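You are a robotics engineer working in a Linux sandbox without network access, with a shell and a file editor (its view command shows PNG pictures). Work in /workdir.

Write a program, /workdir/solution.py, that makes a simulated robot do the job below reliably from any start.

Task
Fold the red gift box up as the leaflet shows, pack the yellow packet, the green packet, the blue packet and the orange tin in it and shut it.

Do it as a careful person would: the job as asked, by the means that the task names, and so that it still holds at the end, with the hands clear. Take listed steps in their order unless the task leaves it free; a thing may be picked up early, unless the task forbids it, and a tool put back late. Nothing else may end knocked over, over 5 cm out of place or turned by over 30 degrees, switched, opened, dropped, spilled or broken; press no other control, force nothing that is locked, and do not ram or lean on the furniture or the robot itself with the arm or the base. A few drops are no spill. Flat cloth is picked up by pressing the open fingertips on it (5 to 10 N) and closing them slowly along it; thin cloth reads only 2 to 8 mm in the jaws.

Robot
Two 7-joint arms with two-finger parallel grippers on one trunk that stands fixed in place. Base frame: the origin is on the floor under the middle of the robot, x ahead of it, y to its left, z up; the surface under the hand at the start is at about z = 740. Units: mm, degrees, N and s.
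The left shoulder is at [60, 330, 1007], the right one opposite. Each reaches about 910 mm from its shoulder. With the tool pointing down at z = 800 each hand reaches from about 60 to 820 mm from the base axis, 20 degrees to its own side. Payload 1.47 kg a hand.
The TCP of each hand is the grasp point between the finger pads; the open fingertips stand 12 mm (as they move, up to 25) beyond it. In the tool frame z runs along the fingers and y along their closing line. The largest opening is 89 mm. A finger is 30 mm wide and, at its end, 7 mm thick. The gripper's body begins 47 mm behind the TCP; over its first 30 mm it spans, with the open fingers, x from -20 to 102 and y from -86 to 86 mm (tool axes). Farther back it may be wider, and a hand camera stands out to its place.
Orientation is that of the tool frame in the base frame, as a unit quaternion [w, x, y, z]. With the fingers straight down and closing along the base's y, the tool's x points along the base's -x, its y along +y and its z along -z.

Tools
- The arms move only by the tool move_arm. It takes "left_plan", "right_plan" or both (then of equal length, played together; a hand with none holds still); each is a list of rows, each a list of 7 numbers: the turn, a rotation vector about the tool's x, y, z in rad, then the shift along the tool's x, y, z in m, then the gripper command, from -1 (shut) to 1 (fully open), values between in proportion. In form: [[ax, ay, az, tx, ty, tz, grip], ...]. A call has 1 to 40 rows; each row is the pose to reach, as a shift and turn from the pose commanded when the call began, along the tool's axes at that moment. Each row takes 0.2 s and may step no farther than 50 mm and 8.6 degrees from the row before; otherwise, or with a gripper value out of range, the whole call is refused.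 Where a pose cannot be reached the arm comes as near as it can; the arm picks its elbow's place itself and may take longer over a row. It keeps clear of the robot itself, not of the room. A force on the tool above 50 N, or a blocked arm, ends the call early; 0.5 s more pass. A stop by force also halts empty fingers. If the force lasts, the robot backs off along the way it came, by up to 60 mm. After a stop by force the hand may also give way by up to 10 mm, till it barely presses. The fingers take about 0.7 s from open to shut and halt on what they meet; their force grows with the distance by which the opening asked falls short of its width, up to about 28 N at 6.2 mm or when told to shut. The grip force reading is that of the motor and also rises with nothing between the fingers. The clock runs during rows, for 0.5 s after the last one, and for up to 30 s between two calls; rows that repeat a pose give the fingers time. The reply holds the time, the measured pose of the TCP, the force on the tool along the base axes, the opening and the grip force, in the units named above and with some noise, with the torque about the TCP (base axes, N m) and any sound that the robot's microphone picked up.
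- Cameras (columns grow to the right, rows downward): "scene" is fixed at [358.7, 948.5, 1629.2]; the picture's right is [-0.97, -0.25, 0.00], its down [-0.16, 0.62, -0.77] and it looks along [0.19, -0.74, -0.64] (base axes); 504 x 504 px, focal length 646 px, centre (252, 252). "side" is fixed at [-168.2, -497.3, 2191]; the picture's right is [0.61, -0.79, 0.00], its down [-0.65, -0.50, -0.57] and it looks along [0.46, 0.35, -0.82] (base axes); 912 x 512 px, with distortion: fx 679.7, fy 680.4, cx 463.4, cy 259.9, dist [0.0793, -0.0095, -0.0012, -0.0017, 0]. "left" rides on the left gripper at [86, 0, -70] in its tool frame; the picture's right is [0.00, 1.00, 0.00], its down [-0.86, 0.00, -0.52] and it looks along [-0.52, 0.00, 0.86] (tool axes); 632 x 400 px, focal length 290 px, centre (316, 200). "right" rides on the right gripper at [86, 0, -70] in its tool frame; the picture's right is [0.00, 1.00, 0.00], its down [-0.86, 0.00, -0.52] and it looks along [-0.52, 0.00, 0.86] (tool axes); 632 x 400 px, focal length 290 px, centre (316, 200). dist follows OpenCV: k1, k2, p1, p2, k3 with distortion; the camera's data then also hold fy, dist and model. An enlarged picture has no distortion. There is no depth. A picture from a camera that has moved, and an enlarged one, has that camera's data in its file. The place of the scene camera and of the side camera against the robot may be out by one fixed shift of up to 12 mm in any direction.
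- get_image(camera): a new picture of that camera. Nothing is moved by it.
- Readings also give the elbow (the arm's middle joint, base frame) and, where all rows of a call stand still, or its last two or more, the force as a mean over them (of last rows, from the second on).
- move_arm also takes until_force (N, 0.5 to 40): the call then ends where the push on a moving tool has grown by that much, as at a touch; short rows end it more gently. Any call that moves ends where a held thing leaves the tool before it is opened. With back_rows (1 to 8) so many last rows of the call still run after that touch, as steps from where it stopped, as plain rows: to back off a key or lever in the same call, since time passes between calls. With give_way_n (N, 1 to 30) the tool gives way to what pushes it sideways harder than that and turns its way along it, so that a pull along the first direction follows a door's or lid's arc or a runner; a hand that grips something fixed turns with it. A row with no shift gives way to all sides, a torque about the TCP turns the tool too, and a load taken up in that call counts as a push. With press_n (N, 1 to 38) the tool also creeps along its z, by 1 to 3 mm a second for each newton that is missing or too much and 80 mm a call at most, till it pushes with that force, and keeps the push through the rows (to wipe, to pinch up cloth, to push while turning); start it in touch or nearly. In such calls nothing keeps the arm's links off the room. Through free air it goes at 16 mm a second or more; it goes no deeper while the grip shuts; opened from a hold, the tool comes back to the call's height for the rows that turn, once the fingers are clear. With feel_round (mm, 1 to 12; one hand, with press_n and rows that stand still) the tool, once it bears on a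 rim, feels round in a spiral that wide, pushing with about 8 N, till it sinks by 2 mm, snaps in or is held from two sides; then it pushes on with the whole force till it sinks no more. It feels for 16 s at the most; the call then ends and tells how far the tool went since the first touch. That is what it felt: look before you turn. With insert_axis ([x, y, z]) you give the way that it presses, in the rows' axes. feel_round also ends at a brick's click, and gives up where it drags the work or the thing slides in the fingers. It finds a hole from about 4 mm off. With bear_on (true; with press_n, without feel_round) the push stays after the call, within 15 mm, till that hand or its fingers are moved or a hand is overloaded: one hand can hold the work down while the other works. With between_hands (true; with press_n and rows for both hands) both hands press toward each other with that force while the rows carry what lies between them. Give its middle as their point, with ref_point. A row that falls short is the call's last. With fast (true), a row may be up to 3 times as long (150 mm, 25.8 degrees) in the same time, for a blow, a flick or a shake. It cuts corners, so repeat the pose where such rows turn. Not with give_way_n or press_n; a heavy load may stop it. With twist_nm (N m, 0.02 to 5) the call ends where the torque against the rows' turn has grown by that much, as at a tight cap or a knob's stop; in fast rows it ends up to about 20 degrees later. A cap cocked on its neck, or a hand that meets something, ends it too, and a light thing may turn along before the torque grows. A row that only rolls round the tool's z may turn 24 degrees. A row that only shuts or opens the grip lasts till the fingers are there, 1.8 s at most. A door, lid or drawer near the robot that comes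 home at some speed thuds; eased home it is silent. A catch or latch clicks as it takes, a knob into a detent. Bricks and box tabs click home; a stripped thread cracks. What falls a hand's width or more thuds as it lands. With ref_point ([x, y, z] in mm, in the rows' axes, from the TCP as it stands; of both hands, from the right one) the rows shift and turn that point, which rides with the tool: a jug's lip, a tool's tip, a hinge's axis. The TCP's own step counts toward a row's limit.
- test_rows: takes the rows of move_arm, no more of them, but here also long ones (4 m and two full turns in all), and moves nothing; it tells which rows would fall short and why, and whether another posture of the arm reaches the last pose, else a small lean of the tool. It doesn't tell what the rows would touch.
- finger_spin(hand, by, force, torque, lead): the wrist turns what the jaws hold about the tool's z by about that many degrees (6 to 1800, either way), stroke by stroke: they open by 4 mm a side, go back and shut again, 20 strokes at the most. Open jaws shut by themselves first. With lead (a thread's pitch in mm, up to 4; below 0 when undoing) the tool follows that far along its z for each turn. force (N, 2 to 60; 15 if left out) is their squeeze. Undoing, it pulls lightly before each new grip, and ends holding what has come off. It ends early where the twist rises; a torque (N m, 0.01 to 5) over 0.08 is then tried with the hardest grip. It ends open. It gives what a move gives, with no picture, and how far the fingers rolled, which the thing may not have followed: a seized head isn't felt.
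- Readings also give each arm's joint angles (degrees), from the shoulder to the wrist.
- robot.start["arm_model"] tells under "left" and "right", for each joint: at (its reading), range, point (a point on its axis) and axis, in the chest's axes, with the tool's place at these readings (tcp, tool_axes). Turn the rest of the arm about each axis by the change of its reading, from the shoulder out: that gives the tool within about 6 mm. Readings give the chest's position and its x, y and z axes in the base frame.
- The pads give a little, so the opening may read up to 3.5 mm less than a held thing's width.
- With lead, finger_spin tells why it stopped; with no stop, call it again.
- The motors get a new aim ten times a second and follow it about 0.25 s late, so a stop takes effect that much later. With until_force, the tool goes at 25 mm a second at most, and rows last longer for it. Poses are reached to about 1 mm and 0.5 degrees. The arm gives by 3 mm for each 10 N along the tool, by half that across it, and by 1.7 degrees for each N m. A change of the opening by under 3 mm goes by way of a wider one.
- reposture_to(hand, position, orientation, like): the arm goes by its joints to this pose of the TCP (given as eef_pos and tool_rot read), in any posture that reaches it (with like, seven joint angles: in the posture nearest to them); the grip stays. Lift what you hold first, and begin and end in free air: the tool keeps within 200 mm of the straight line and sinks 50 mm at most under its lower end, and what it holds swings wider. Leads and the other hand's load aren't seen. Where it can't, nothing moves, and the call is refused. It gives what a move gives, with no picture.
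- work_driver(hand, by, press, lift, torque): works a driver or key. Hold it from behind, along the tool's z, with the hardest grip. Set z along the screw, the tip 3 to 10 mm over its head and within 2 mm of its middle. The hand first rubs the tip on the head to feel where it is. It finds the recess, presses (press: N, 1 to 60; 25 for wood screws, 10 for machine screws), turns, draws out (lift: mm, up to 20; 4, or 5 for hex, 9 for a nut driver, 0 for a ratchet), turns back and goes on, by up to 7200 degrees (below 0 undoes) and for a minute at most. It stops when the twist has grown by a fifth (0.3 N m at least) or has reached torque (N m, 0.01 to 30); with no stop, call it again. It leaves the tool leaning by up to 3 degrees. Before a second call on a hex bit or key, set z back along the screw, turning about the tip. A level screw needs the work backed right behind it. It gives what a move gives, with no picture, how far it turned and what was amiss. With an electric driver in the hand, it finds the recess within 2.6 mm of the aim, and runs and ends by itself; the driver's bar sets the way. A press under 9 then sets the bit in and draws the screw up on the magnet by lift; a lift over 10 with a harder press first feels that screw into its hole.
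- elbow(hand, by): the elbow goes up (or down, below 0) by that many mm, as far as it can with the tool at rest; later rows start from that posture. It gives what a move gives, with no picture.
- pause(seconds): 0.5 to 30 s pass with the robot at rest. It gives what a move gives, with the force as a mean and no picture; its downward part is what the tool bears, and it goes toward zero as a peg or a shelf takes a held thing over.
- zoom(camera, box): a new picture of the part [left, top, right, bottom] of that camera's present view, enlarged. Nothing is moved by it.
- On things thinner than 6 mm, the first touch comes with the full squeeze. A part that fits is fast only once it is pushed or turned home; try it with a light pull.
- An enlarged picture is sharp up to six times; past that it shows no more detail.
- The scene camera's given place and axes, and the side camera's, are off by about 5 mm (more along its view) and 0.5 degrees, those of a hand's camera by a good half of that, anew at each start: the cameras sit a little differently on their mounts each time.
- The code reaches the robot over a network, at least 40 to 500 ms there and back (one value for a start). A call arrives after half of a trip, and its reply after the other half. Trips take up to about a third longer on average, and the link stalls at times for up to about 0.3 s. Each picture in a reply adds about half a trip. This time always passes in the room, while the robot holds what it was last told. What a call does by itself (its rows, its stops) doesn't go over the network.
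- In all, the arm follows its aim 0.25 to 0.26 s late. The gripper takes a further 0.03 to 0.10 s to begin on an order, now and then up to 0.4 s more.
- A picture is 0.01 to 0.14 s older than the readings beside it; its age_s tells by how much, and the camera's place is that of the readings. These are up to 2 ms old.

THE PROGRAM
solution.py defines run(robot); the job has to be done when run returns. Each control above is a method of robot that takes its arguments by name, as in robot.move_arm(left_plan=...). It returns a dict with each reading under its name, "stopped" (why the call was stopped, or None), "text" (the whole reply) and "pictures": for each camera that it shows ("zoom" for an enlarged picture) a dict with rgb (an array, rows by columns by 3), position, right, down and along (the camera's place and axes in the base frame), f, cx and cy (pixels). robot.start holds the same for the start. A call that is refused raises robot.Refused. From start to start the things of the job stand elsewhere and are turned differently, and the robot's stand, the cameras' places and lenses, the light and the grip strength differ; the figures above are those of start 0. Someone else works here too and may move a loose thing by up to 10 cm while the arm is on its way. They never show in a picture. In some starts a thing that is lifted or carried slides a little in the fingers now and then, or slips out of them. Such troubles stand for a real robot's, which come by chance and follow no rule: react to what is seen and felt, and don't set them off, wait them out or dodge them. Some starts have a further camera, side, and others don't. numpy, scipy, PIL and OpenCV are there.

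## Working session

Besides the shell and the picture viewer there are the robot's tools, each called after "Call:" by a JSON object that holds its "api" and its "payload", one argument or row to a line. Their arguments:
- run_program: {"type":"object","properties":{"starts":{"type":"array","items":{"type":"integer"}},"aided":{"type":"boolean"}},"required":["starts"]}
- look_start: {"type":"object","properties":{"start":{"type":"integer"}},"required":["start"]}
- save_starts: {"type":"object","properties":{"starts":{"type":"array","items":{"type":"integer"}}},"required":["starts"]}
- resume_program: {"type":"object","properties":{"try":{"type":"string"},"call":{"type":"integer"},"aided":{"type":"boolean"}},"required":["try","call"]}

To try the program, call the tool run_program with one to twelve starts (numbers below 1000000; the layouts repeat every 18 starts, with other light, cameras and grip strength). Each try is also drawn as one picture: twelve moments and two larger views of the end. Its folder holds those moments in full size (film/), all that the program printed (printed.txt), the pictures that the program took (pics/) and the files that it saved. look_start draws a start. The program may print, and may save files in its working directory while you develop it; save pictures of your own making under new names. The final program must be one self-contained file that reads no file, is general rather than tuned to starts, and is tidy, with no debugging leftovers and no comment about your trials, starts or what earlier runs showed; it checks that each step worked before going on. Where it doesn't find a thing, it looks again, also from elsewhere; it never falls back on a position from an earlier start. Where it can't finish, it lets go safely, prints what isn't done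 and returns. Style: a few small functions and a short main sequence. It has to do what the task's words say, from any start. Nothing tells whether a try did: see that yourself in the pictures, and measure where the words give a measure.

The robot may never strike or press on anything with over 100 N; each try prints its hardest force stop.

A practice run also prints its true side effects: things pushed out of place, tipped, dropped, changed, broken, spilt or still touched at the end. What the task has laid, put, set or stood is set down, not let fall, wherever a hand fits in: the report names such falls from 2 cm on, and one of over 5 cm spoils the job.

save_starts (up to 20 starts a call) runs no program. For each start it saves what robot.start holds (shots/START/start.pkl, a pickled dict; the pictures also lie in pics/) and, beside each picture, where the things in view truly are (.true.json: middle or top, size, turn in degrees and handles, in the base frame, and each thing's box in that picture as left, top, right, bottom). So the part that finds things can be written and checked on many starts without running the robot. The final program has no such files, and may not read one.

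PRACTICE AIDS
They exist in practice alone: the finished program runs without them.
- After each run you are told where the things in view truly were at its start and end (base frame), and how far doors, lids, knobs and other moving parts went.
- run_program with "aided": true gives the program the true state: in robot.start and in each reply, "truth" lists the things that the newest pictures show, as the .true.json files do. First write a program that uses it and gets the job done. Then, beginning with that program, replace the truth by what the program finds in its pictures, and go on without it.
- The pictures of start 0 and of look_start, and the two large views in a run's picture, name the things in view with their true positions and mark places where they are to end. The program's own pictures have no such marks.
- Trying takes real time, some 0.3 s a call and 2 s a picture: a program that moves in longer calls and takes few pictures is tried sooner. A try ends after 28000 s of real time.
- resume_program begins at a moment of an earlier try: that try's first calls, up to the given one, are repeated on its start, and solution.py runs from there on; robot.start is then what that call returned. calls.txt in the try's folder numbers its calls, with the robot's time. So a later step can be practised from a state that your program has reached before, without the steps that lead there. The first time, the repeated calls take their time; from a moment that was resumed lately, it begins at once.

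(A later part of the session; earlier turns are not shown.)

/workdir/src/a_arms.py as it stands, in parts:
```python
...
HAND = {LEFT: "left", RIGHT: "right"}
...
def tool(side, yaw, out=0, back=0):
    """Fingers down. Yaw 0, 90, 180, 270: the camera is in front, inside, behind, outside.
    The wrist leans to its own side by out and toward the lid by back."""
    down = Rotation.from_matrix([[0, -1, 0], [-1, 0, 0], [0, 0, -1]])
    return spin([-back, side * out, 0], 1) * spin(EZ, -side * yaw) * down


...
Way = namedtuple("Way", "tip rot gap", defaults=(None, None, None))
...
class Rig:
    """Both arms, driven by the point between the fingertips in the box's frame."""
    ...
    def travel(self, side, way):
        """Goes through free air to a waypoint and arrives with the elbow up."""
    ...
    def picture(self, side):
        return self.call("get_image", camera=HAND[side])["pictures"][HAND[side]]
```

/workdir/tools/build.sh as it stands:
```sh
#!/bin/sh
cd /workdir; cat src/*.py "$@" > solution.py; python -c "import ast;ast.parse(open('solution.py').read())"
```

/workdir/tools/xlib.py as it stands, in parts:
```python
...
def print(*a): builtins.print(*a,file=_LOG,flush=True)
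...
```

```bash
cd /workdir && cat tools/steps.py
```

```text
HAND={1:'right',-1:'left'}
Z=np.array([0,0,1.])
def O(sg,yaw,out=0,back=0):
    """orientation of the hand on side sg; yaw 0..325 in its own sense; lean outward and toward +Y"""
    return ori(-sg*yaw,(sg*out,back))
def cs(t): return np.cos(np.radians(t)),np.sin(np.radians(t))
def jaw(r,toward):
    ax=r.apply([0,1,0]); return ax*np.sign(ax@toward)
def yaw_of(b,sg):
    x=b.rot(HAND[sg]).apply([1,0,0]); a=np.degrees(np.arctan2(x[0],-x[1]))*-sg
    return (a+30)%360-30
def turn(b,sg,yaw,p,gap=0):
    y0=yaw_of(b,sg); n=int(abs(yaw-y0)//80)+1; p0=b.tip(HAND[sg],True)
    return [(p0+(np.array(p)-p0)*k/n,O(sg,y0+(yaw-y0)*k/n),gap) for k in range(1,n+1)]
def up(b,sg,z=100):
    h=HAND[sg]; p=b.tip(h,True)
    if p[2]<z-5: b.go(**{h:[((p[0],p[1],z),)]})
def park(b,sg,yaw=None,gap=None):
    up(b,sg,110); b.go(**{HAND[sg]:turn(b,sg,yaw if yaw is not None else yaw_of(b,sg),(sg*170,-20,150),gap)},w=42)
def bear(b,sg,n=27):
    h=HAND[sg]
    for k in range(3):
        b.go(**{h:[(None,)]*3},press_n=n/2,bear_on=True); b.go(**{h:[(None,)]*4},press_n=n,bear_on=True)
        if b.force(h)[2]>.7*n: break
    for k in range(2):
        f=b.force(h); f[2]=0
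        if np.linalg.norm(f)<2.5: break
        b.go(**{h:[(b.tip(h,True)+f*.7,)]*4},press_n=n,bear_on=True)
    b.log('hold',(h,)); b.setbox()
def hold(b,sg,x,y,out=8,back=0,yaw=270,n=27):
    h=HAND[sg]; up(b,sg); r=O(sg,yaw,out,back)
    b.go(**{h:turn(b,sg,yaw,(x,y,100))+[((x,y,10+15*np.sin(np.radians(out))),r)]},w=42)
    b.go(**{h:[((x,y,-5),)]},v=15,until_force=3); bear(b,sg,n)
def prise(b,sg,c0,u,edge,yaw,top,gap=85,want=12.5,roll=.2,back=True,step=4):
    """c0: point on the table; u: outward; edge(t)->(x,z) of the edge's middle at total angle t"""
    h=HAND[sg]; H=(h,); go=lambda p,**k:b.go(**{h:p},**k); ax=np.cross(u,Z)
    def P(x,z,lean=0):
        r=R.from_rotvec(ax*np.radians(lean-3.6*85/gap))*O(sg,yaw)
        return (c0+u*x+Z*z-jaw(r,u)*gap/2,r,gap)
    def lift(t,pre):
        c,n=cs(t); x,z=edge(t); return P(x-pre*c,max(-3,z-1.5-.7*pre*n),roll*t)
    def push(t):
        c,n=cs(t); f=b.force(h); return f@u*c+f[2]*n
    x0=edge(0)[0]
    for attempt in range(4):
        up(b,sg,40 if attempt else 100); go(turn(b,sg,yaw,P(x0+8,40 if attempt else 100)[0],gap)+[P(x0+8,4)],w=42)
        go([P(x0+8,-5)],v=10,until_force=2)
        pre=8; go([P(x0+6,-3),P(x0-pre,-3)],v=25)
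        for k in range(3):
            if abs(push(0)-want)<2: break
            pre+=np.clip((want-push(0))/1.1,-3,5); go([P(x0-pre,-3)],v=25)
        f0=push(0); go([lift(t,pre) for t in range(step,21,step)],v=25 if back else 50); f1=push(14)
        if f1>3:
            pre+=np.clip((want-1-f1)/1.1,-2,4); go([lift(t,pre) for t in range(20,top+1,5)],v=25 if back else 50)
        b.log(f'prise pre={pre:.1f} f0={f0:.1f} f1={f1:.1f} f2={push(top):.1f}',H)
        if push(top)>2.5: break
    if not back: return pre
    go([lift(t,0) for t in range(top-5,14,-10)]+[P(x0+8,edge(15)[1]-5)],v=60); b.log('prised',H)
def flip(b,sg,hinge,u,Rr,yaw,top=140,dwell=(10,),gap0=85,smax=10,lift=True):
    h=HAND[sg]; H=(h,); go=lambda p,**k:b.go(**{h:p},**k)
    u=np.array([*u,0.]); c0=np.array([*hinge,0]); r=R.from_rotvec(np.cross(u,Z)*np.radians(-3))*O(sg,yaw)
    def arc(th,s,pre,gap=gap0):
        c,n=cs(th); rho=Rr if th<=90 else Rr-s
        return (c0+u*(rho*c+1.5*n-pre)+Z*max(1,1.5+rho*n-1.5*c-(s if th<=90 else 0))-jaw(r,u)*gap/2,r,gap)
    if lift: prise(b,sg,c0,u,lambda t:(Rr*cs(t)[0],1.5+Rr*cs(t)[1]),yaw,45,gap0)
    else: up(b,sg); go(turn(b,sg,yaw,arc(10,8,-8)[0]*[1,1,0]+Z*100,gap0),w=42)
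    g=lambda t: np.interp(t,[60,110],[gap0,35])
    go([arc(10,8,-8)]+[arc(t,np.interp(t,[15,90],[8,smax]),np.interp(t,[15,50],[4,1]),g(t)) for t in [*range(15,60,5),*range(60,top+1,10)]],v=50); b.log('top',H)
    for i,d in enumerate(dwell):
        if i: go([arc(t,smax,1,g(t)) for t in range(70,top+1,10)],v=80)
        b.note(b.robot.pause(seconds=d)); b.log('dwelt',H)
        go([arc(t,smax,-2,g(t)) for t in range(top-10,59,-10)],v=80); b.log('released',H)
    up(b,sg)
def fold_side(b,sg,dwell=(25,)): flip(b,sg,(sg*101.5,0),(sg,0),49,180,140,dwell)
def fold_ear(b,sg,end,top=150,dwell=4,nudge=True):
    h=HAND[sg]; H=(h,); go=lambda p,**k:b.go(**{h:p},**k); r=O(sg,270)
    def P(ps,extra=0,z=24,rho=40):
        c,n=cs(ps); k=16.5+extra
        return ((sg*(103-rho*n+k*c),end*(66+rho*c+k*n),z),r,0)
    up(b,sg); go(turn(b,sg,270,P(0,14,100)[0])+[P(0,14)],w=42)
    go([P(t) for t in range(0,91,15)],v=60); b.log('ear90',H)
    go([P(t) for t in np.linspace(100,top,5)],v=60); b.log('ear top',H)
    b.note(b.robot.pause(seconds=dwell))
    go([P(t) for t in np.linspace(top,60,7)],v=80); b.log('ear done',H)
    if nudge:
        go([P(20),((sg*135,end*70,30),),((sg*132,end*40,30),)]); go([((sg*116,end*40,30),)],v=30); b.log('nudge',H)
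        go([((sg*132,end*40,30),)],v=40); b.log('nudged',H)
    up(b,sg)
def look(b,P=(0,0,30),half=70): b.zoom('scene',P,half)
def chain(a1,a2,a3,rho,off=1.5):
    p=np.array([-69,1.5]); t=0
    for a,l in ((a1,49),(a2,7),(a3,rho)):
        t+=a; c,n=cs(t); p=p+l*np.array([-c,n])
    return p+off*np.array([-n,-c])
def lift_chain(b,sg,x=15,top=80):
    def edge(t):
        y,z=chain(0,t*.52,t*.48,46.5,0); return -y,z
    prise(b,sg,np.array([sg*x,0,0.]),np.array([0,-1.,0]),edge,270,top,want=11,roll=.3)
def roll(b,sg,x=25):
    h=HAND[sg]; H=(h,); go=lambda p,**k:b.go(**{h:p},**k)
    def Bp(a1,a2,a3,lean,gap,rho=34,off=5.5):
        r=O(sg,270,0,lean); j=jaw(r,[0,1,0]); y,z=chain(a1,a2,a3,rho,off)
        pad=np.array([sg*x,y,z])-j*3.5+r.apply([0,0,3.5])
        if gap<0: gap=(pad[1]+70.5)/j[1]-gap-1
        return (pad-j*gap/2,r,gap)
    up(b,sg,60); go(turn(b,sg,270,(sg*x,-195,60))+[((sg*x,-190,10),O(sg,270,0,-20),0)],w=42)
    go([Bp(a,np.interp(a,[0,15,90],[14,25,30]),np.interp(a,[0,15,90],[14,25,30]),-20,0,off=np.interp(a,[0,40],[12,5.5])) for a in range(0,41,10)]+
       [Bp(a,30,30,-20,g) for a,g in ((50,10),(60,25),(70,40),(83,55))],v=50); b.log('83',H)
    go([Bp(84,38,38,-20,-22),Bp(84,46,45,-20,-20),Bp(84,53,52,-20,-16),Bp(85,58,56,-20,-10)],v=40); b.log('200',H)
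    go([Bp(87,64,61,-17,-2)],v=40); b.log('212',H)
    go([Bp(89,71,67,-14,-1)],v=40); b.log('227',H)
    go([Bp(90,78,75,-8,-1)],v=30); b.log('243',H)
    go([Bp(90,85,82,-4,-1),Bp(90,90,90,0,-1,off=5)],v=30); b.log('270',H)
    go([(None,None,8)]+[(None,)]*2); b.log('pinch',H)
    o=HAND[-sg]; up(b,-sg,90); r=O(-sg,270,22); b.go(**{o:[((-sg*72,-64,90),r,0),((-sg*72,-64,66),r,0)]})
    b.go(**{o:[((-sg*72,-64,50),)]},v=15,until_force=3); b.log('touch')
    for n in (15,25,36):
        b.go(**{o:[(None,)]*6},press_n=n); b.log(f'press {n}')
    go([(None,None,0)]+[(None,)]*2); b.log('squeeze',H); up(b,-sg)
    go([(None,None,30)]); up(b,sg); b.log('rolled',H)
def grab_front(b,sg,x=25):
    h=HAND[sg]; up(b,sg); b.go(**{h:turn(b,sg,270,(sg*x,-65.5,100),36)+[((sg*x,-65.5,25),)]},w=42); b.go(**{h:[(None,None,0),(None,),(None,)]}); b.log('grabbed',(h,))
def slide(b,sg,xy,yaw):
    h=HAND[sg]; p,r=b.tip(h,True),b.rot(h); b.O=np.array([*xy,TABLE]); b.B=R.from_euler('z',yaw,degrees=True)
    b.go(**{h:[(p,r)]},v=60,w=20); b.log('slid',(h,)); b.setbox()
def let_go(b,sg):
    b.go(**{HAND[sg]:[(None,None,36),(None,)]}); up(b,sg)
def lidchain(a1,a2,a3,rho,off=1.5):
    p=np.array([69,1.5]); t=0
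    for a,l in ((a1,49),(a2,128.5),(a3,rho)):
        t+=a; c,n=cs(t); p=p+l*np.array([c,n])
    return p+off*np.array([n,-c])
Yv=np.array([0,1.,0])
def grab_wall(b,sg,x=25,out=35):
    h=HAND[sg]; up(b,sg); r=O(sg,270,out); p=np.array([sg*x,-65.5,24]); d=r.apply([0,0,-1])
    b.go(**{h:turn(b,sg,270,p+d*90,40)+[(p+d*60,r),(p,r)]},w=42); b.go(**{h:[(None,None,0),(None,),(None,)]}); b.log('grabbed',(h,)); b.setbox()
def back_out(b,sg,gap=36,dist=70):
    h=HAND[sg]; b.go(**{h:[(None,None,gap),(None,)]}); b.go(**{h:[(b.tip(h,True)+b.rot(h).apply([0,0,-dist]),)]})
def pivot(b,sg,c0,u,Rr,yaw,D=14,dl=8):
    h=HAND[sg]; H=(h,); go=lambda p,**k:b.go(**{h:p},**k); ax=np.cross(u,Z); a=85-6-Rr
    def P(g,lam,depth,xi=-a):
        c,n=cs(lam); return (c0+u*(xi+g/2*c)+Z*(3+7*max(n,0)+g/2*n-depth),R.from_rotvec(ax*np.radians(lam))*O(sg,yaw),g)
    def E(th,pre,depth,s=1.5):
        c,n=cs(th); dx,dz=Rr*c+a+1.5*n,Rr*n-1.5; lam=0
        for k in range(5): e=dz-7*max(0,cs(lam)[1]); lam=np.degrees(np.arctan2(e,dx)-np.arcsin(s/np.hypot(e,dx)))
        c,n=cs(lam); return P(dx*c+e*n-pre,lam,depth)
    up(b,sg); go(turn(b,sg,yaw,P(85,-2,-100)[0],85)+[P(85,-2,-5)],w=42)
    go([P(85,-2,8)],v=10,until_force=2)
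    go([P(85,-2,D)],v=30); go([E(0,dl,D),(None,)],v=10); b.log('closed',H)
    go([E(t,dl,D) for t in range(4,37,4)],v=30); b.log('th36',H)
    go([E(t,dl,D) for t in range(30,11,-6)]+[P(85,2,D),P(85,-1,D)],v=30); b.log('open',H)
    go([E(10,dl-1,D,8),(None,)],v=10); b.log('closed',H)
    go([E(t,dl+(t-10)*.15,D,8) for t in (15,20,25,30)],v=30); b.log('th30',H)
    def F(th):
        c,n=cs(th); pre=np.interp(th,[30,50,80],[13,11,5]); lam=np.interp(th,[30,80],[9,0]); g=np.interp(th,[30,80],[68,40]); s=np.interp(th,[55,80],[8,26])
        r=R.from_rotvec(ax*np.radians(lam))*O(sg,yaw)
        return (c0+u*(Rr*c+1.5*n-pre)+Z*(1.5+Rr*n-1.5*c)+r.apply([0,0,s])-jaw(r,u)*g/2,r,g)
    for ths in ((30,35,40,45),(50,55,60),(65,70,75,80)):
        go([F(t) for t in ths],v=30); b.log(f'th{ths[-1]}',H)
def raise_back(b,sg,x=10):
    h=HAND[sg]; H=(h,); go=lambda p,**k:b.go(**{h:p},**k)
    pivot(b,sg,np.array([sg*x,246.5,0]),Yv,41.5,270)
    def G(a1,a2,a3,gap=0,rho=14):
        y,z=lidchain(a1,a2,a3,rho,0); return ((sg*x,y,z),O(sg,270,0,90-a1-a2-a3),gap)
    b.setbox(); go([G(0,0,82),(None,),(None,)],v=50); b.log('pinched',H)
    go([G(*a) for a in ((1,8,74),(4,16,65),(12,24,52),(28,28,40),(50,28,30),(70,28,22),(90,28,15))],v=100); b.zoom('side',(0,80,100),70); b.log('up')
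    b.note(b.robot.pause(seconds=6))
    go([G(*a) for a in ((75,26,35),(60,24,58),(45,22,82),(28,20,108))],v=100); b.zoom('side',(0,80,100),70); b.log('twisted')
    b.note(b.robot.pause(seconds=5))
    go([G(*a) for a in ((38,18,85),(47,16,60))],v=100); b.log('rest'); back_out(b,sg,30,60); b.log('released')
def cam(b,sg,tag=''):
    b.pic(HAND[sg]); b.log('cam '+tag,(HAND[sg],))
def lidframe(a1,a2):
    """top crease, up and inward axes of the lid"""
    y,z=lidchain(a1,a2,0,0,0); c,n=cs(a1+a2); return np.array([0,y,z]),np.array([0,c,n]),np.array([0,-n,c])
def inlid(sg,a,out,yaw=270):
    return R.from_rotvec([np.radians(a-90),0,0])*O(sg,yaw,out)
def grab_wing(b,sg,K,a):
    h=HAND[sg]; go=lambda p,**k:b.go(**{h:p},**k); c,n=cs(a); r=inlid(sg,a,45,90); d=r.apply([0,0,-1]); p=K+[sg*100,0,0]-53*np.array([0,c,n])
    go(turn(b,sg,180,(sg*190,-10,150),50)+turn(b,sg,90,p+d*90,50)[-1:]+[(p+d*70,r),(p,r)],w=42); go([(None,None,0),(None,),(None,)]); b.log('wing held')
def pinch_top(b,sg,K,a,x=42):
    h=HAND[sg]; H=(h,); go=lambda p,**k:b.go(**{h:p},**k); c,n=cs(a); es,en=np.array([0,c,n]),np.array([0,-n,c]); r=inlid(sg,a,12)
    def Q(s,n,gap): return (K+[sg*x,0,0]+es*s+en*n-jaw(r,en)*gap/2,r,gap)
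    go([Q(50,22,42),Q(25,22,42)],w=42); b.log('over',H)
    go([Q(10,24,42),Q(-7,26,40)],v=40); b.log('95',H)
    go([Q(-19,24,32),Q(-28,18,22)],v=40); b.log('140',H)
    go([Q(-27,1.5,0),(None,),(None,)],v=40); b.log('pinched')
def held_lid(b,sg,depth=25):
    h=HAND[sg]; p=b.tip(h); r=b.B.inv()*b.meas(h)[1]; en=jaw(r,[0,-1,0]); ex=np.array([1,0,0.]); ex=unit(ex-en*(ex@en)); es=np.cross(ex,en); es*=np.sign(es[2])
    return p-ex*p[0]+es*depth-en*1.5,ex,es,en
def sweep_wing(b,sg,top=168,dwell=6,extra=9):
    h=HAND[sg]; go=lambda p,**k:b.go(**{h:p},**k); K,ex,es,en=held_lid(b,-sg); a=np.degrees(np.arctan2(es[2],es[1])); r=inlid(sg,a,45,90)
    print('lid',K,a,np.degrees(ex[1]))
    def P(t,w=30,k=13.5,lead=5,more=0):
        c,n=cs(t); u=sg*ex*c+en*n; m=sg*ex*n-en*c
        return (K+sg*97*ex-58*es+w*u+(k-lead)*m-en*more,r,0)
    go([P(0,70,25,0),P(0,34,25,0)],w=42)
    for ths in ((0,15,30,45,60,75,90),np.linspace(105,top,4)):
        go([P(t,np.interp(t,[30,90],[34,30])) for t in ths],v=50); b.log(f'wing {ths[-1]}')
    b.zoom('side',(0,100,100),70); b.log('top'); b.note(b.robot.pause(seconds=dwell))
    go([P(t,lead=0) for t in np.linspace(top-10,60,5)]+[P(60,40,40)],v=80); b.log('wing done')
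def swap_top(b,sg,x=42):
    h=HAND[sg]; go=lambda p,**k:b.go(**{h:p},**k); K,ex,es,en=held_lid(b,-sg); a=np.degrees(np.arctan2(es[2],es[1])); r=inlid(sg,a,12)
    p=K+ex*sg*x+en*1.5-es*25
    go([(b.tip(h,True)+[sg*30,-20,20],)]); go(turn(b,sg,270,(sg*190,60,220),36)+[(p+es*45+ex*sg*30,r),(p+es*40,r),(p,r)],w=42); b.log('straddle')
    go([(None,None,0),(None,),(None,)]); b.log('both hold')
def close_lid(b,sg,x=20):
    h=HAND[sg]; go=lambda p,**k:b.go(**{h:p},**k); r=O(sg,270,10)
    def P(a,bw=90,d=105,off=8):
        y,z=lidchain(bw,a-bw,0,0,0); c,n=cs(a); return (np.array([sg*x,y,z])+np.array([0,c,n])*(d-128.5)+np.array([0,n,-c])*off,r,0)
    def T(bw,l,dy=15):
        y,z=lidchain(bw,l,0,0,0); return ((sg*x,y+dy,z-22),r,0)
    go(turn(b,sg,270,(sg*x,205,200))+[((sg*x,205,125),r)]); b.log('behind')
    go([T(39,22),T(50,27),T(62,30)],v=80); b.log('92')
    go([P(105,75,off=11),P(118,88,off=8)],v=60); b.log('118')
    go([P(130,off=7)],v=60); b.zoom('side',(0,0,60),70); b.log('130')
    go([P(140,off=6),P(146,off=5.5)],v=40); b.zoom('side',(0,0,60),70); b.log('148')
    back_out(b,-sg,0,70); b.log('holder gone')
    for a in (156,164,172,180):
        go([P(a,off=5)],v=30); b.zoom('side',(0,0,60),70); b.log(str(a))
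    go([P(184,off=4)],v=30); b.log('184'); b.note(b.robot.pause(seconds=3)); up(b,sg,120); b.log('shut')
def press_ridge(b,sg,x=45,depth=11):
    h=HAND[sg]; go=lambda p,**k:b.go(**{h:p},**k); r=O(sg,270,12,-25); up(b,sg)
    go(turn(b,sg,270,(sg*x,-80,110))+[((sg*x,-63,66),r)],w=42); go([((sg*x,-63,45),)],v=15,until_force=3); b.log('touch',(h,))
    go([(b.tip(h,True)-Z*depth,),(None,)],v=20); b.log('ridge',(h,))
def held_flap(b,sg,rho=14):
    h=HAND[sg]; p=b.tip(h); r=b.B.inv()*b.meas(h)[1]; m=jaw(r,[0,1,0]); f=unit(np.cross(m,[1,0,0])); f*=np.sign(f[2])
    return p*[0,1,1]-f*rho,np.degrees(np.arctan2(f[2],f[1]))
def sweep2(b,sg,K,a,top=165,dwell=6,s=-44):
    h=HAND[sg]; go=lambda p,**k:b.go(**{h:p},**k); c,n=cs(a); ex,es,en=np.array([1.,0,0]),np.array([0,c,n]),np.array([0,-n,c]); r=inlid(sg,a,45,90)
    def P(t,w=34,away=0,load=1):
        c,n=cs(t); u=sg*ex*c+en*n; m=sg*ex*n-en*c; k=max(10.6*n+6.5*abs(c),4.6*n+13.2*abs(c))+1.5
        return (K+sg*97*ex+s*es+w*u+(k+away)*m+load*(-sg*5*n*ex+np.interp(t,[0,60,100,165],[8,9,3,-7])*en),r,0)
    go(turn(b,sg,90,(sg*200,K[1],170),0)+[P(0,70,12,0),P(0,34,12,0)],w=42)
    for ths in ((0,15,30,45),(60,75,90),(105,120,135),(150,top)):
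        go([P(t) for t in ths],v=50); b.log(f'wing {ths[-1]}')
    b.zoom('side',(0,100,100),70); b.log('top'); b.note(b.robot.pause(seconds=dwell))
    go([P(t,load=0) for t in range(150,74,-15)]+[P(75,40,30,0)],v=80); b.log('wing done')
def swap_flap(b,sg,K,f,x=55,out=25,rho=16):
    h=HAND[sg]; go=lambda p,**k:b.go(**{h:p},**k); c,n=cs(f); r=inlid(sg,f,out); p=K+[sg*x,c*rho,n*rho]; d=r.apply([0,0,-1])
    go(turn(b,sg,270,(sg*210,40,230),30)+[(p+d*60,r),(p,r)],w=42); b.log('straddle'); go([(None,None,0),(None,),(None,)]); b.log('both hold')
def grab_up_wing(b,sg,K,a):
    h=HAND[sg]; go=lambda p,**k:b.go(**{h:p},**k); c,n=cs(a); es,en=np.array([0,c,n]),np.array([0,-n,c]); r=inlid(sg,a+52,0,0); d=r.apply([0,0,-1])
    p=K+[sg*95,0,0]-72*es+20*en
    go(turn(b,sg,0,(sg*150,20,190),34)+[(p+d*60,r),(p,r)],w=42); b.log('at wing'); go([(None,None,0),(None,),(None,)]); b.log('wing held')
def roll_flap(b,sg,K,a,x=30):
    h=HAND[sg]; H=(h,); go=lambda p,**k:b.go(**{h:p},**k); c,n=cs(a); es,en=np.array([0,c,n]),np.array([0,-n,c]); r=inlid(sg,a,12)
    def Q(s,n,gap): return (K+[sg*x,0,0]+es*s+en*n-jaw(r,en)*gap/2,r,gap)
    go([Q(50,22,42),Q(25,22,42)],w=42); b.log('over',H)
    go([Q(10,24,42),Q(-7,26,40)],v=40); b.log('95',H)
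    go([Q(-19,24,32),Q(-28,18,22)],v=40); b.log('140',H)
    go([Q(-30,15,16),(None,),(None,)],v=40); b.log('rolled'); b.note(b.robot.pause(seconds=7)); b.log('dwelt')
    go([Q(-25,30,40),Q(0,40,55),Q(40,40,55)],v=60); b.log('released')
def ease_flap(b,sg,x=20,to=69):
    h=HAND[sg]; go=lambda p,**k:b.go(**{h:p},**k); r=inlid(sg,140,8); d=r.apply([0,0,-1]); f=np.array([0,*cs(140)])
    def Kc(a1,a2): return np.array([sg*x,*lidchain(a1,a2,0,0,0)])
    p=Kc(40,22)+28*np.array([0,*cs(166)])-12*f
    go(turn(b,sg,270,(sg*150,40,230),38)+[(p+d*60,r),(p,r)],w=42); b.log('straddle')
    go([(Kc(42,22)+16*f,r,0),(None,),(None,)],v=30); b.log('pinched')
    go([(Kc(140-to-22,22)+16*f,r)],v=50); b.log('eased'); b.note(b.robot.pause(seconds=4)); b.log('dwelt')
    go([(Kc(40,22)+16*f,r)],v=50); back_out(b,sg,38,50); b.log('released')
def horn(sg,lean,depth,x=45):
    r=O(sg,0,0,-lean); c,n=cs(lean); piv=np.array([sg*x,-70.5,52]) if lean>14 else np.array([sg*x,-60.8,54.4]); k=-2.5 if lean>14 else -12.5
    return (piv+k*np.array([0,c,n])-Z*depth,r,0)
def close2(b,sg,x=50):
    h=HAND[sg]; o=HAND[-sg]; go=lambda p,**k:b.go(**{h:p},**k); og=lambda p,**k:b.go(**{o:p},**k); r=O(sg,270,15)
    up(b,-sg); fresh(b,-sg,(-sg*45,-90,160),0,0,-15); og([horn(-sg,28,-10)],w=42); og([horn(-sg,28,10)],v=15,until_force=3); b.log('touch',(o,)); og([horn(-sg,28,8),(None,)],v=20); b.log('ridge',(o,))
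    def P(a,bw=90,d=105,off=8):
        y,z=lidchain(bw,a-bw,0,0,0); c,n=cs(a); return (np.array([sg*x,y,z])+np.array([0,c,n])*(d-128.5)+np.array([0,n,-c])*(off+1),r,0)
    def T(bw,l,dy=15):
        y,z=lidchain(bw,l,0,0,0); return ((sg*x,y+dy,z-22),r,0)
    go(turn(b,sg,270,(sg*x,205,200))+[((sg*x,205,125),r)]); b.log('behind')
    go([T(39,22),T(50,27),T(62,30),P(105,75,off=11),P(118,88,off=8),P(130,off=7),P(140,off=6),P(148,off=6)],v=60); look(b,(0,-60,70),40); b.log('148')
    for lean in (20,12,3): og([horn(-sg,lean,8),(None,)],w=15); b.log(f'lean {lean}')
    for a in (154,160,167):
        go([P(a,off=5),(None,)],v=20); b.log(str(a))
    look(b,(0,-60,70),40); og([horn(-sg,3,-10),horn(-sg,20,-40)],v=40); b.log('holder gone')
    for a in (174,180,184):
        go([P(a,off=4),(None,)],v=20); b.log(str(a))
    b.note(b.robot.pause(seconds=3)); up(b,sg,120); b.log('shut')
def fresh(b,sg,tip,yaw,out=0,back=0,gap=0):
    h=HAND[sg]; r=b.B*O(sg,yaw,out,back); p=b.O+b.B.apply(tip)-r.apply([0,0,tip_len(gap)]); w=p-r.apply([0,0,200])
    az=np.degrees(np.arctan2(330+sg*w[1],w[0]-60)); x=r.apply([1,0,0]); y=(np.degrees(np.arctan2(sg*x[1],-x[0]))+30)%360-30
    q=r.as_quat(); t=b.r['time']; j=b.r[h+'_joint angles']
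    if abs(gap-b.gap[h])>1: b.go(**{h:[(None,None,gap)]})
    b.note(b.robot.reposture_to(hand=h,position=p.tolist(),orientation=[q[3],*q[:3]],like=[az,5,0,110,0,75,az+y-180])); b.cmd[h]=(p,r)
    print('fresh',h,j,'->',b.r[h+'_joint angles'],'like',round(az),round(az+y-180),round(b.r['time']-t,1),'s err',b.meas(h)[0]-p,[l for l in b.r['text'].split('\n') if not l.startswith(('time','left_','right_','chest','truth'))])
def G(sg,x,a1,a2,a3,gap=0,rho=14,out=0):
    y,z=lidchain(a1,a2,a3,rho,0); return ((sg*x,y,z),inlid(sg,a1+a2+a3,out),gap)
def raise2(b,sg,x=10):
    h=HAND[sg]; H=(h,); go=lambda p,**k:b.go(**{h:p},**k)
    pivot(b,sg,np.array([sg*x,246.5,0]),Yv,41.5,270)
    b.setbox(); go([G(sg,x,0,0,82),(None,),(None,)],v=50); b.log('pinched',H)
    go([G(sg,x,*a) for a in ((1,8,74),(4,16,65),(12,24,52),(28,26,36),(50,24,22),(70,22,10),(90,20,0))],v=100); b.log('up')
    b.note(b.robot.pause(seconds=5))
    go([G(sg,x,*a) for a in ((70,18,0),(46,18,0))],v=100); b.log('rest')
def deep(b,sg,x,bw=46,l=18,enter=False,depth=21):
    h=HAND[sg]; H=(h,); go=lambda p,**k:b.go(**{h:p},**k); a=bw+l; K=np.array([sg*x,*lidchain(bw,l,0,0,0)]); es,en=np.array([0,*cs(a)]),np.array([0,*cs(a+90)]); r=inlid(sg,a+8,10)
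    if enter: fresh(b,sg,K+es*70+en*14+[sg*12,0,0],270,10,90-a-8,46)
    else: go([(None,None,46),(None,)]); b.log('opened',H)
    go([(K+es*14+en*5,r,46),(K-es*depth+en,r,46)],v=60); b.log('straddle',H)
    go([(K-es*depth,inlid(sg,a,10),0),(None,),(None,)],v=30); b.log('deep',H)
def sweep3(b,sg,top=160,dwell=5):
    h=HAND[sg]; go=lambda p,**k:b.go(**{h:p},**k); K,ex,es,en=held_lid(b,-sg,21); K=K+en*1.5; a=np.degrees(np.arctan2(es[2],es[1])); r=inlid(sg,a,45,90)
    print('lid',K,a,np.degrees(ex[1]))
    def P(t,w=30,k=13.5,lead=5):
        c,n=cs(t); u=sg*ex*c+en*n; m=sg*ex*n-en*c
        return (K+sg*97*ex-58*es+w*u+(k-lead)*m,r,0)
    fresh(b,sg,P(0,85,25,0)[0]+es*40,90,45,90-a)
    go([P(0,70,25,0),P(0,34,25,0)],w=42)
    for ths in ((0,15,30,45),(60,75,90),np.linspace(105,top,4)):
        go([P(t,np.interp(t,[30,90],[34,30])) for t in ths],v=50); b.log(f'wing {ths[-1]}')
    b.zoom('side',(0,100,100),70); b.log('top'); b.note(b.robot.pause(seconds=dwell))
    go([P(t,lead=0) for t in np.linspace(top-10,60,5)]+[P(60,40,40)],v=80); b.log('wing done'); go([(P(60,50,80)[0]+es*40,)])
def twist(b,sg,x=0,bw=46,l=18):
    h=HAND[sg]; H=(h,); go=lambda p,**k:b.go(**{h:p},**k); g=lambda *a,**k:G(sg,x,*a,out=8,**k)
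    go([(None,None,30),(None,)]); b.log('opened',H); go([g(bw,l,8,30)],v=60); go([g(bw,l,8),(None,),(None,)]); b.log('flap',H)
    go([g(*a) for a in ((36,16,45),(26,13,85),(16,10,120),(10,8,137))],v=100); b.log('twisted'); b.zoom('side',(0,100,50),80)
    b.note(b.robot.pause(seconds=5))
    go([g(*a) for a in ((20,14,112),(38,18,90),(60,20,72))],v=100); b.log('raised'); b.note(b.robot.pause(seconds=2)); go([g(44,20,80)],v=100); back_out(b,sg,38,50); b.log('released')
def DP(sg,x,bw,l,depth=21,gap=0,n=0):
    a=bw+l; K=np.array([sg*x,*lidchain(bw,l,0,0,0)]); return (K-depth*np.array([0,*cs(a)])+n*np.array([0,*cs(a+90)]),inlid(sg,a,10),gap)
def take_over(b,sg,x,depth,from_side=True):
    h=HAND[sg]; go=lambda p,**k:b.go(**{h:p},**k); K,ex,es,en=held_lid(b,-sg,21); K=K+en*1.5; a=np.degrees(np.arctan2(es[2],es[1])); r=inlid(sg,a,10)
    fresh(b,sg,K+ex*sg*150+es*20,270,10,90-a,36)
    go([(K+ex*sg*x+es*14,r),(K+ex*sg*x-es*depth,r)],v=80); b.log('straddle'); go([(None,None,0),(None,),(None,)]); b.log('both hold')
def twist2(b,sg,x):
    h=HAND[sg]; H=(h,); go=lambda p,**k:b.go(**{h:p},**k); g=lambda *a,**k:G(sg,x,*a,out=8,**k)
    go([g(*a) for a in ((36,18,45),(26,14,85),(16,10,120),(10,8,137))],v=100); b.log('twisted'); b.zoom('side',(0,100,50),80)
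    b.note(b.robot.pause(seconds=5))
    go([g(*a) for a in ((20,14,112),(38,18,90),(60,20,72))],v=100); b.log('raised'); b.note(b.robot.pause(seconds=2)); go([g(44,20,80)],v=100); back_out(b,sg,38,50); b.log('released')
def lift_lid(b,sg,tilt=20,out=38):
    h=HAND[sg]; o=HAND[-sg]; r=O(sg,270,out); p0,r0=b.tip(o,True),b.rot(o); piv=np.array([0,-70.5,0])
    def T(t): q=R.from_rotvec([np.radians(t),0,0]); return q,piv-q.apply(piv)
    def W(t): q,d=T(t); return (q.apply(p0)+d,q*r0)
    def F(t,bw,l,away=0,back=0):
        q,d=T(t); a=t+bw+l; c,n=cs(a); K=q.apply([0,*lidchain(bw,l,0,0,0)])+d
        return (K+[sg*(86+away),0,0]+(12-22*n)*np.array([0,c,n])+(30*max(c,0)+14*n+back)*np.array([0,n,-c]),r,0)
    b.go(**{o:[W(tilt/2),W(tilt)]},w=20); b.log('tilted')
    fresh(b,sg,F(tilt,0,0,60)[0]+Z*60,270,out); b.go(**{h:[F(tilt,0,0,40,14),F(tilt,0,0,0,14)]},v=80); b.log('under')
    b.go(**{h:[F(tilt,0,0),F(tilt/2,16,3),F(0,32,6)],o:[W(tilt),W(tilt/2),W(0)]},v=60,w=12); b.zoom('side',(0,150,80),70); b.log('flat')
    b.go(**{h:[F(0,*a) for a in ((46,8),(60,10),(75,12),(90,14),(90,24),(90,33))]},v=80); b.zoom('side',(0,80,100),70); b.log('up'); b.note(b.robot.pause(seconds=5))
    b.go(**{h:[F(0,*a) for a in ((80,24),(65,20),(50,16))]+[F(0,42,14,0,10),F(0,42,14,50,10)]},v=100); b.log('rest')
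def deep2(b,sg,x,bw=46,l=18,depth=21):
    h=HAND[sg]; H=(h,); go=lambda p,**k:b.go(**{h:p},**k)
    go([DP(sg,150,bw,l,-25,60),DP(sg,x,bw,l,-15,60),DP(sg,x,bw,l,depth,60)],v=100); b.log('straddle',H)
    go([DP(sg,x,bw,l,depth),(None,),(None,)],v=30); b.log('deep',H)
def close3(b,sg,x=50):
    h=HAND[sg]; o=HAND[-sg]; go=lambda p,**k:b.go(**{h:p},**k); og=lambda p,**k:b.go(**{o:p},**k); r=O(sg,270,15)
    up(b,-sg); fresh(b,-sg,(-sg*45,-90,120),0,0,-20); og([horn(-sg,28,-10)],w=42); og([horn(-sg,28,10)],v=15,until_force=3); b.log('touch',(o,)); og([horn(-sg,28,13),(None,)],v=20); b.log('ridge',(o,))
    def P(a,bw=90,d=105,off=8):
        y,z=lidchain(bw,a-bw,0,0,0); c,n=cs(a); return (np.array([sg*x,y,z])+np.array([0,c,n])*(d-128.5)+np.array([0,n,-c])*(off+1),r,0)
    def T(bw,l,dy=15):
        y,z=lidchain(bw,l,0,0,0); return ((sg*x,y+dy,z-22),r,0)
    go(turn(b,sg,270,(sg*x,255,200))+[((sg*x,255,50),r)]); b.log('behind')
    go([T(15,12),T(25,16),T(39,20),T(50,24),T(62,28)],v=80); b.log('90')
    go([P(105,75,off=11),P(118,88,off=8),P(130,off=7),P(140,off=6),P(148,off=6)],v=60); look(b,(0,-60,70),40); b.log('148')
    for lean in (20,12,3): og([horn(-sg,lean,10),(None,)],w=15); b.log(f'lean {lean}')
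    for a in (154,160,167):
        go([P(a,off=5),(None,)],v=20); b.log(str(a))
    look(b,(0,-60,70),40); og([horn(-sg,3,-10),horn(-sg,20,-40)],v=40); b.log('holder gone')
    for a in (174,180,184):
        go([P(a,off=4),(None,)],v=20); b.log(str(a))
    b.note(b.robot.pause(seconds=3)); go([(b.tip(h,True)+Z*12,),(None,)],v=20); b.log('eased off'); go([(b.tip(h,True)+[0,-60,90],)]); b.log('shut')
```

```bash
cd /workdir && for f in exp/e6.py exp/e8.py exp/e18.py exp/e19.py; do echo "### $f"; cat $f; done
```

```text
### exp/e6.py
def run(robot):
    b=Bot(robot)
    park(b,1,180,85)
    hold(b,-1,-55,0,back=6); fold_side(b,1,(15,15,30)); park(b,-1,180,85)
    hold(b,1,55,0,back=6); look(b); fold_side(b,-1,(30,)); fold_ear(b,-1,-1); park(b,1,270,0)
    hold(b,-1,-62,25,out=10,back=18,n=30); look(b); fold_ear(b,1,-1); b.setbox(); lift_chain(b,1); b.setbox(); roll(b,1); park(b,1); park(b,-1); look(b); b.log('end')
### exp/e8.py
def run(robot):
    b=Bot(robot); b.log('start'); grab_front(b,1); slide(b,1,(440,150),-90); look(b); fold_ear(b,-1,1,nudge=False); let_go(b,1); park(b,1,270,0)
    hold(b,-1,-55,-15,out=15); fold_ear(b,1,1,nudge=False); park(b,-1,270,85)
    hold(b,1,55,-15,out=15); look(b,(0,100,50),110); raise_back(b,-1); b.go(left=[((-200,100,280),)]); look(b,(0,100,80),110); b.log('end')
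### exp/e18.py
def run(robot):
    b=Bot(robot); b.log('start'); up(b,1); up(b,-1)
    fresh(b,1,(100,-65,130),270,35,gap=40); grab_wall(b,1)
    lift_lid(b,-1); deep2(b,-1,40); b.go(left=[DP(-1,40,58,22),DP(-1,40,68,24)],v=80); b.log('upright'); back_out(b,1); b.log('free'); sweep3(b,1)
    take_over(b,1,45,21); back_out(b,-1,36,40); b.go(left=[(b.tip('left',True)+[-110,0,10],)]); b.log('left off')
    sweep3(b,-1); take_over(b,-1,40,-15); back_out(b,1,36,40); b.go(right=[(b.tip('right',True)+[110,0,10],)]); b.log('right off')
    b.go(left=[G(-1,40,56,22,3,out=8),G(-1,40,46,20,8,out=8)],v=80); b.log('rest'); b.setbox()
    fresh(b,1,(100,-65,130),270,35,gap=40); grab_wall(b,1); twist2(b,-1,40)
    b.go(left=[((-170,0,200),)]); back_out(b,1); b.go(right=[((170,0,200),)]); look(b,(0,100,80),110); b.log('step 8 done')
### exp/e19.py
def run(robot):
    b=Bot(robot); b.log('start'); up(b,1); up(b,-1)
    fresh(b,1,(100,-65,130),270,35,gap=40); grab_wall(b,1)
    lift_lid(b,-1); deep2(b,-1,40); b.go(left=[DP(-1,40,58,22),DP(-1,40,68,24)],v=80); b.log('upright'); back_out(b,1); b.log('free'); sweep3(b,1)
    take_over(b,1,45,21); back_out(b,-1,36,40); b.go(left=[(b.tip('left',True)+[-110,0,10],)]); b.log('left off')
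    sweep3(b,-1); take_over(b,-1,40,-15); back_out(b,1,36,40); b.go(right=[(b.tip('right',True)+[110,0,10],)]); b.log('right off')
    b.go(left=[G(-1,40,56,22,3,out=8),G(-1,40,46,20,8,out=8)],v=80); b.log('rest'); b.setbox()
    fresh(b,1,(100,-65,130),270,35,gap=40); grab_wall(b,1); twist2(b,-1,40)
    b.go(left=[((-170,0,200),)]); back_out(b,1); b.go(right=[((170,0,200),)]); look(b,(0,100,80),110); b.log('step 8 done')
    b.setbox(); fresh(b,-1,(-100,100,220),270,15); close3(b,-1); b.go(left=[((-250,-60,200),)],right=[((200,-60,200),)]); b.note(b.robot.pause(seconds=30)); b.go(left=[(None,)]); b.zoom('side',(0,0,40),60); b.zoom('scene',(0,0,40),60); b.log('end')
```

```bash
cd /workdir; cat > /tmp/v.py <<'E'
import pickle,numpy as np,cv2,sys
from PIL import Image
k=sys.argv[1]
V=pickle.load(open(f'runs/055_start{k}/views.pkl','rb'))
print(V[0][1].keys())
im=np.vstack([np.hstack([V[i][1]['rgb'],V[i+1][1]['rgb']]) for i in (0,2,4)])
Image.fromarray(im).save('pics/m.png')
E
python /tmp/v.py 0
```

```text
dict_keys(['position', 'right', 'down', 'along', 'f', 'cx', 'cy', 'age_s', 'rgb'])
```

View /workdir/pics/m.png

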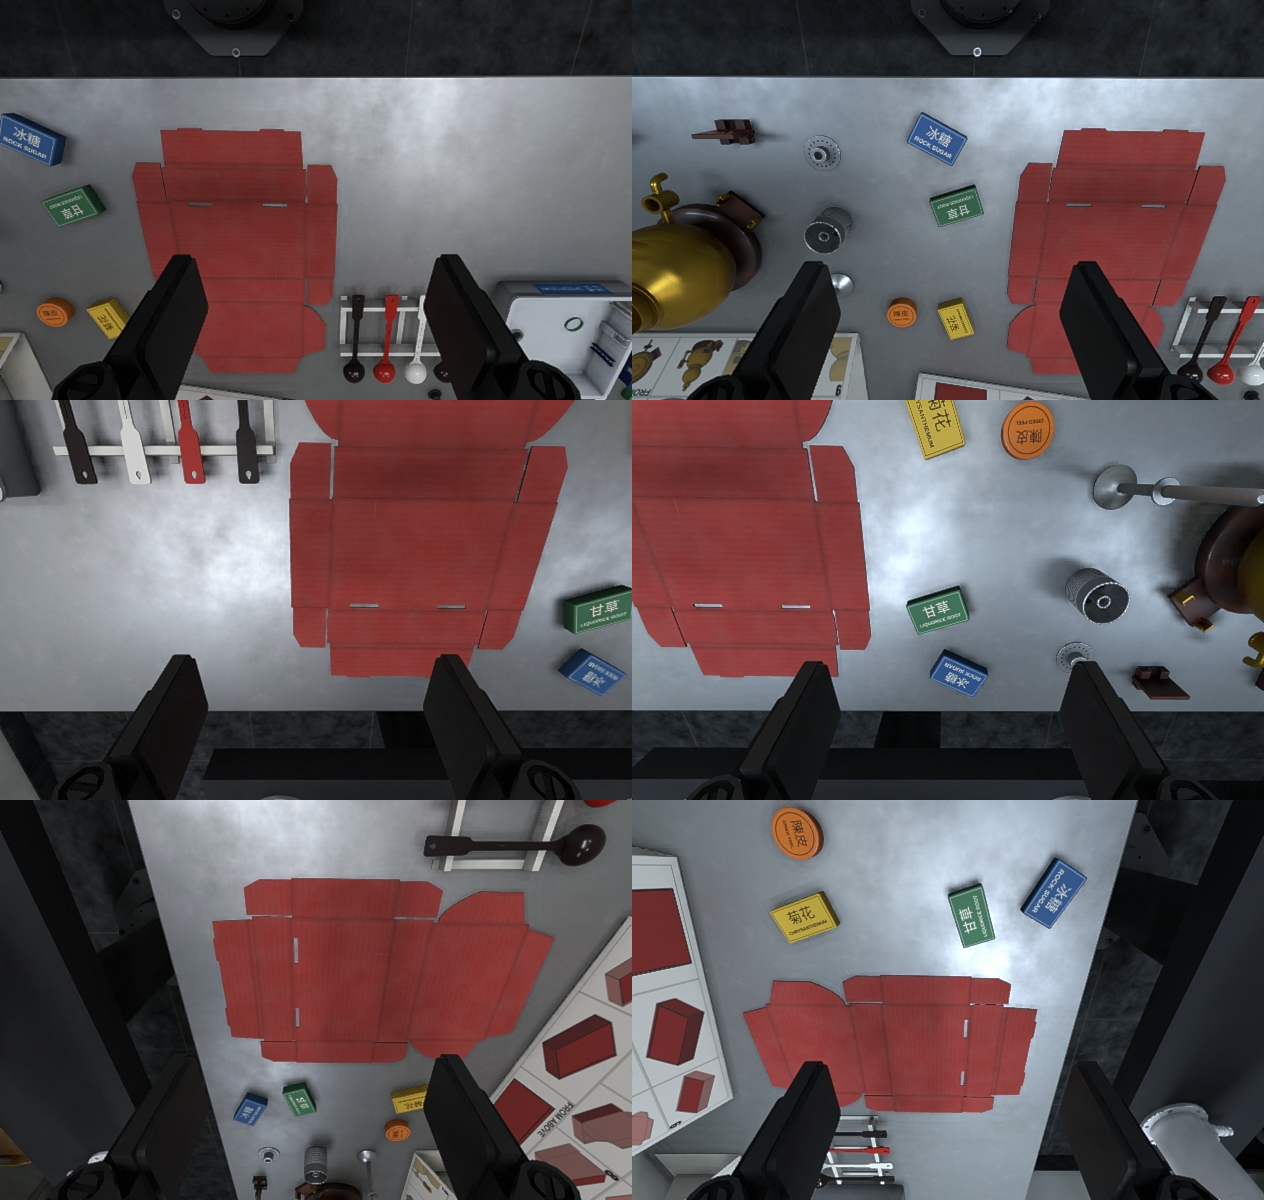

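```bash
cd /workdir && cat > dev/survey.py <<'E'

def run(robot):
    import pickle
    rig=Rig(robot); out=[]
    P=lambda x,y,z:(-y,x,z)
    for yaw,x,z,back in ((0,400,310,10),(180,570,250,-8),(270,520,300,0)):
        for s in HAND:
            rig.travel(s,Way(P(x,80-s*185,z),tool(s,yaw,0,back),89))
        for s in HAND: out.append((s,rig.picture(s)))
    pickle.dump(out,open('views.pkl','wb'))
E
tools/build.sh dev/survey.py
```

```text
(no output)
```

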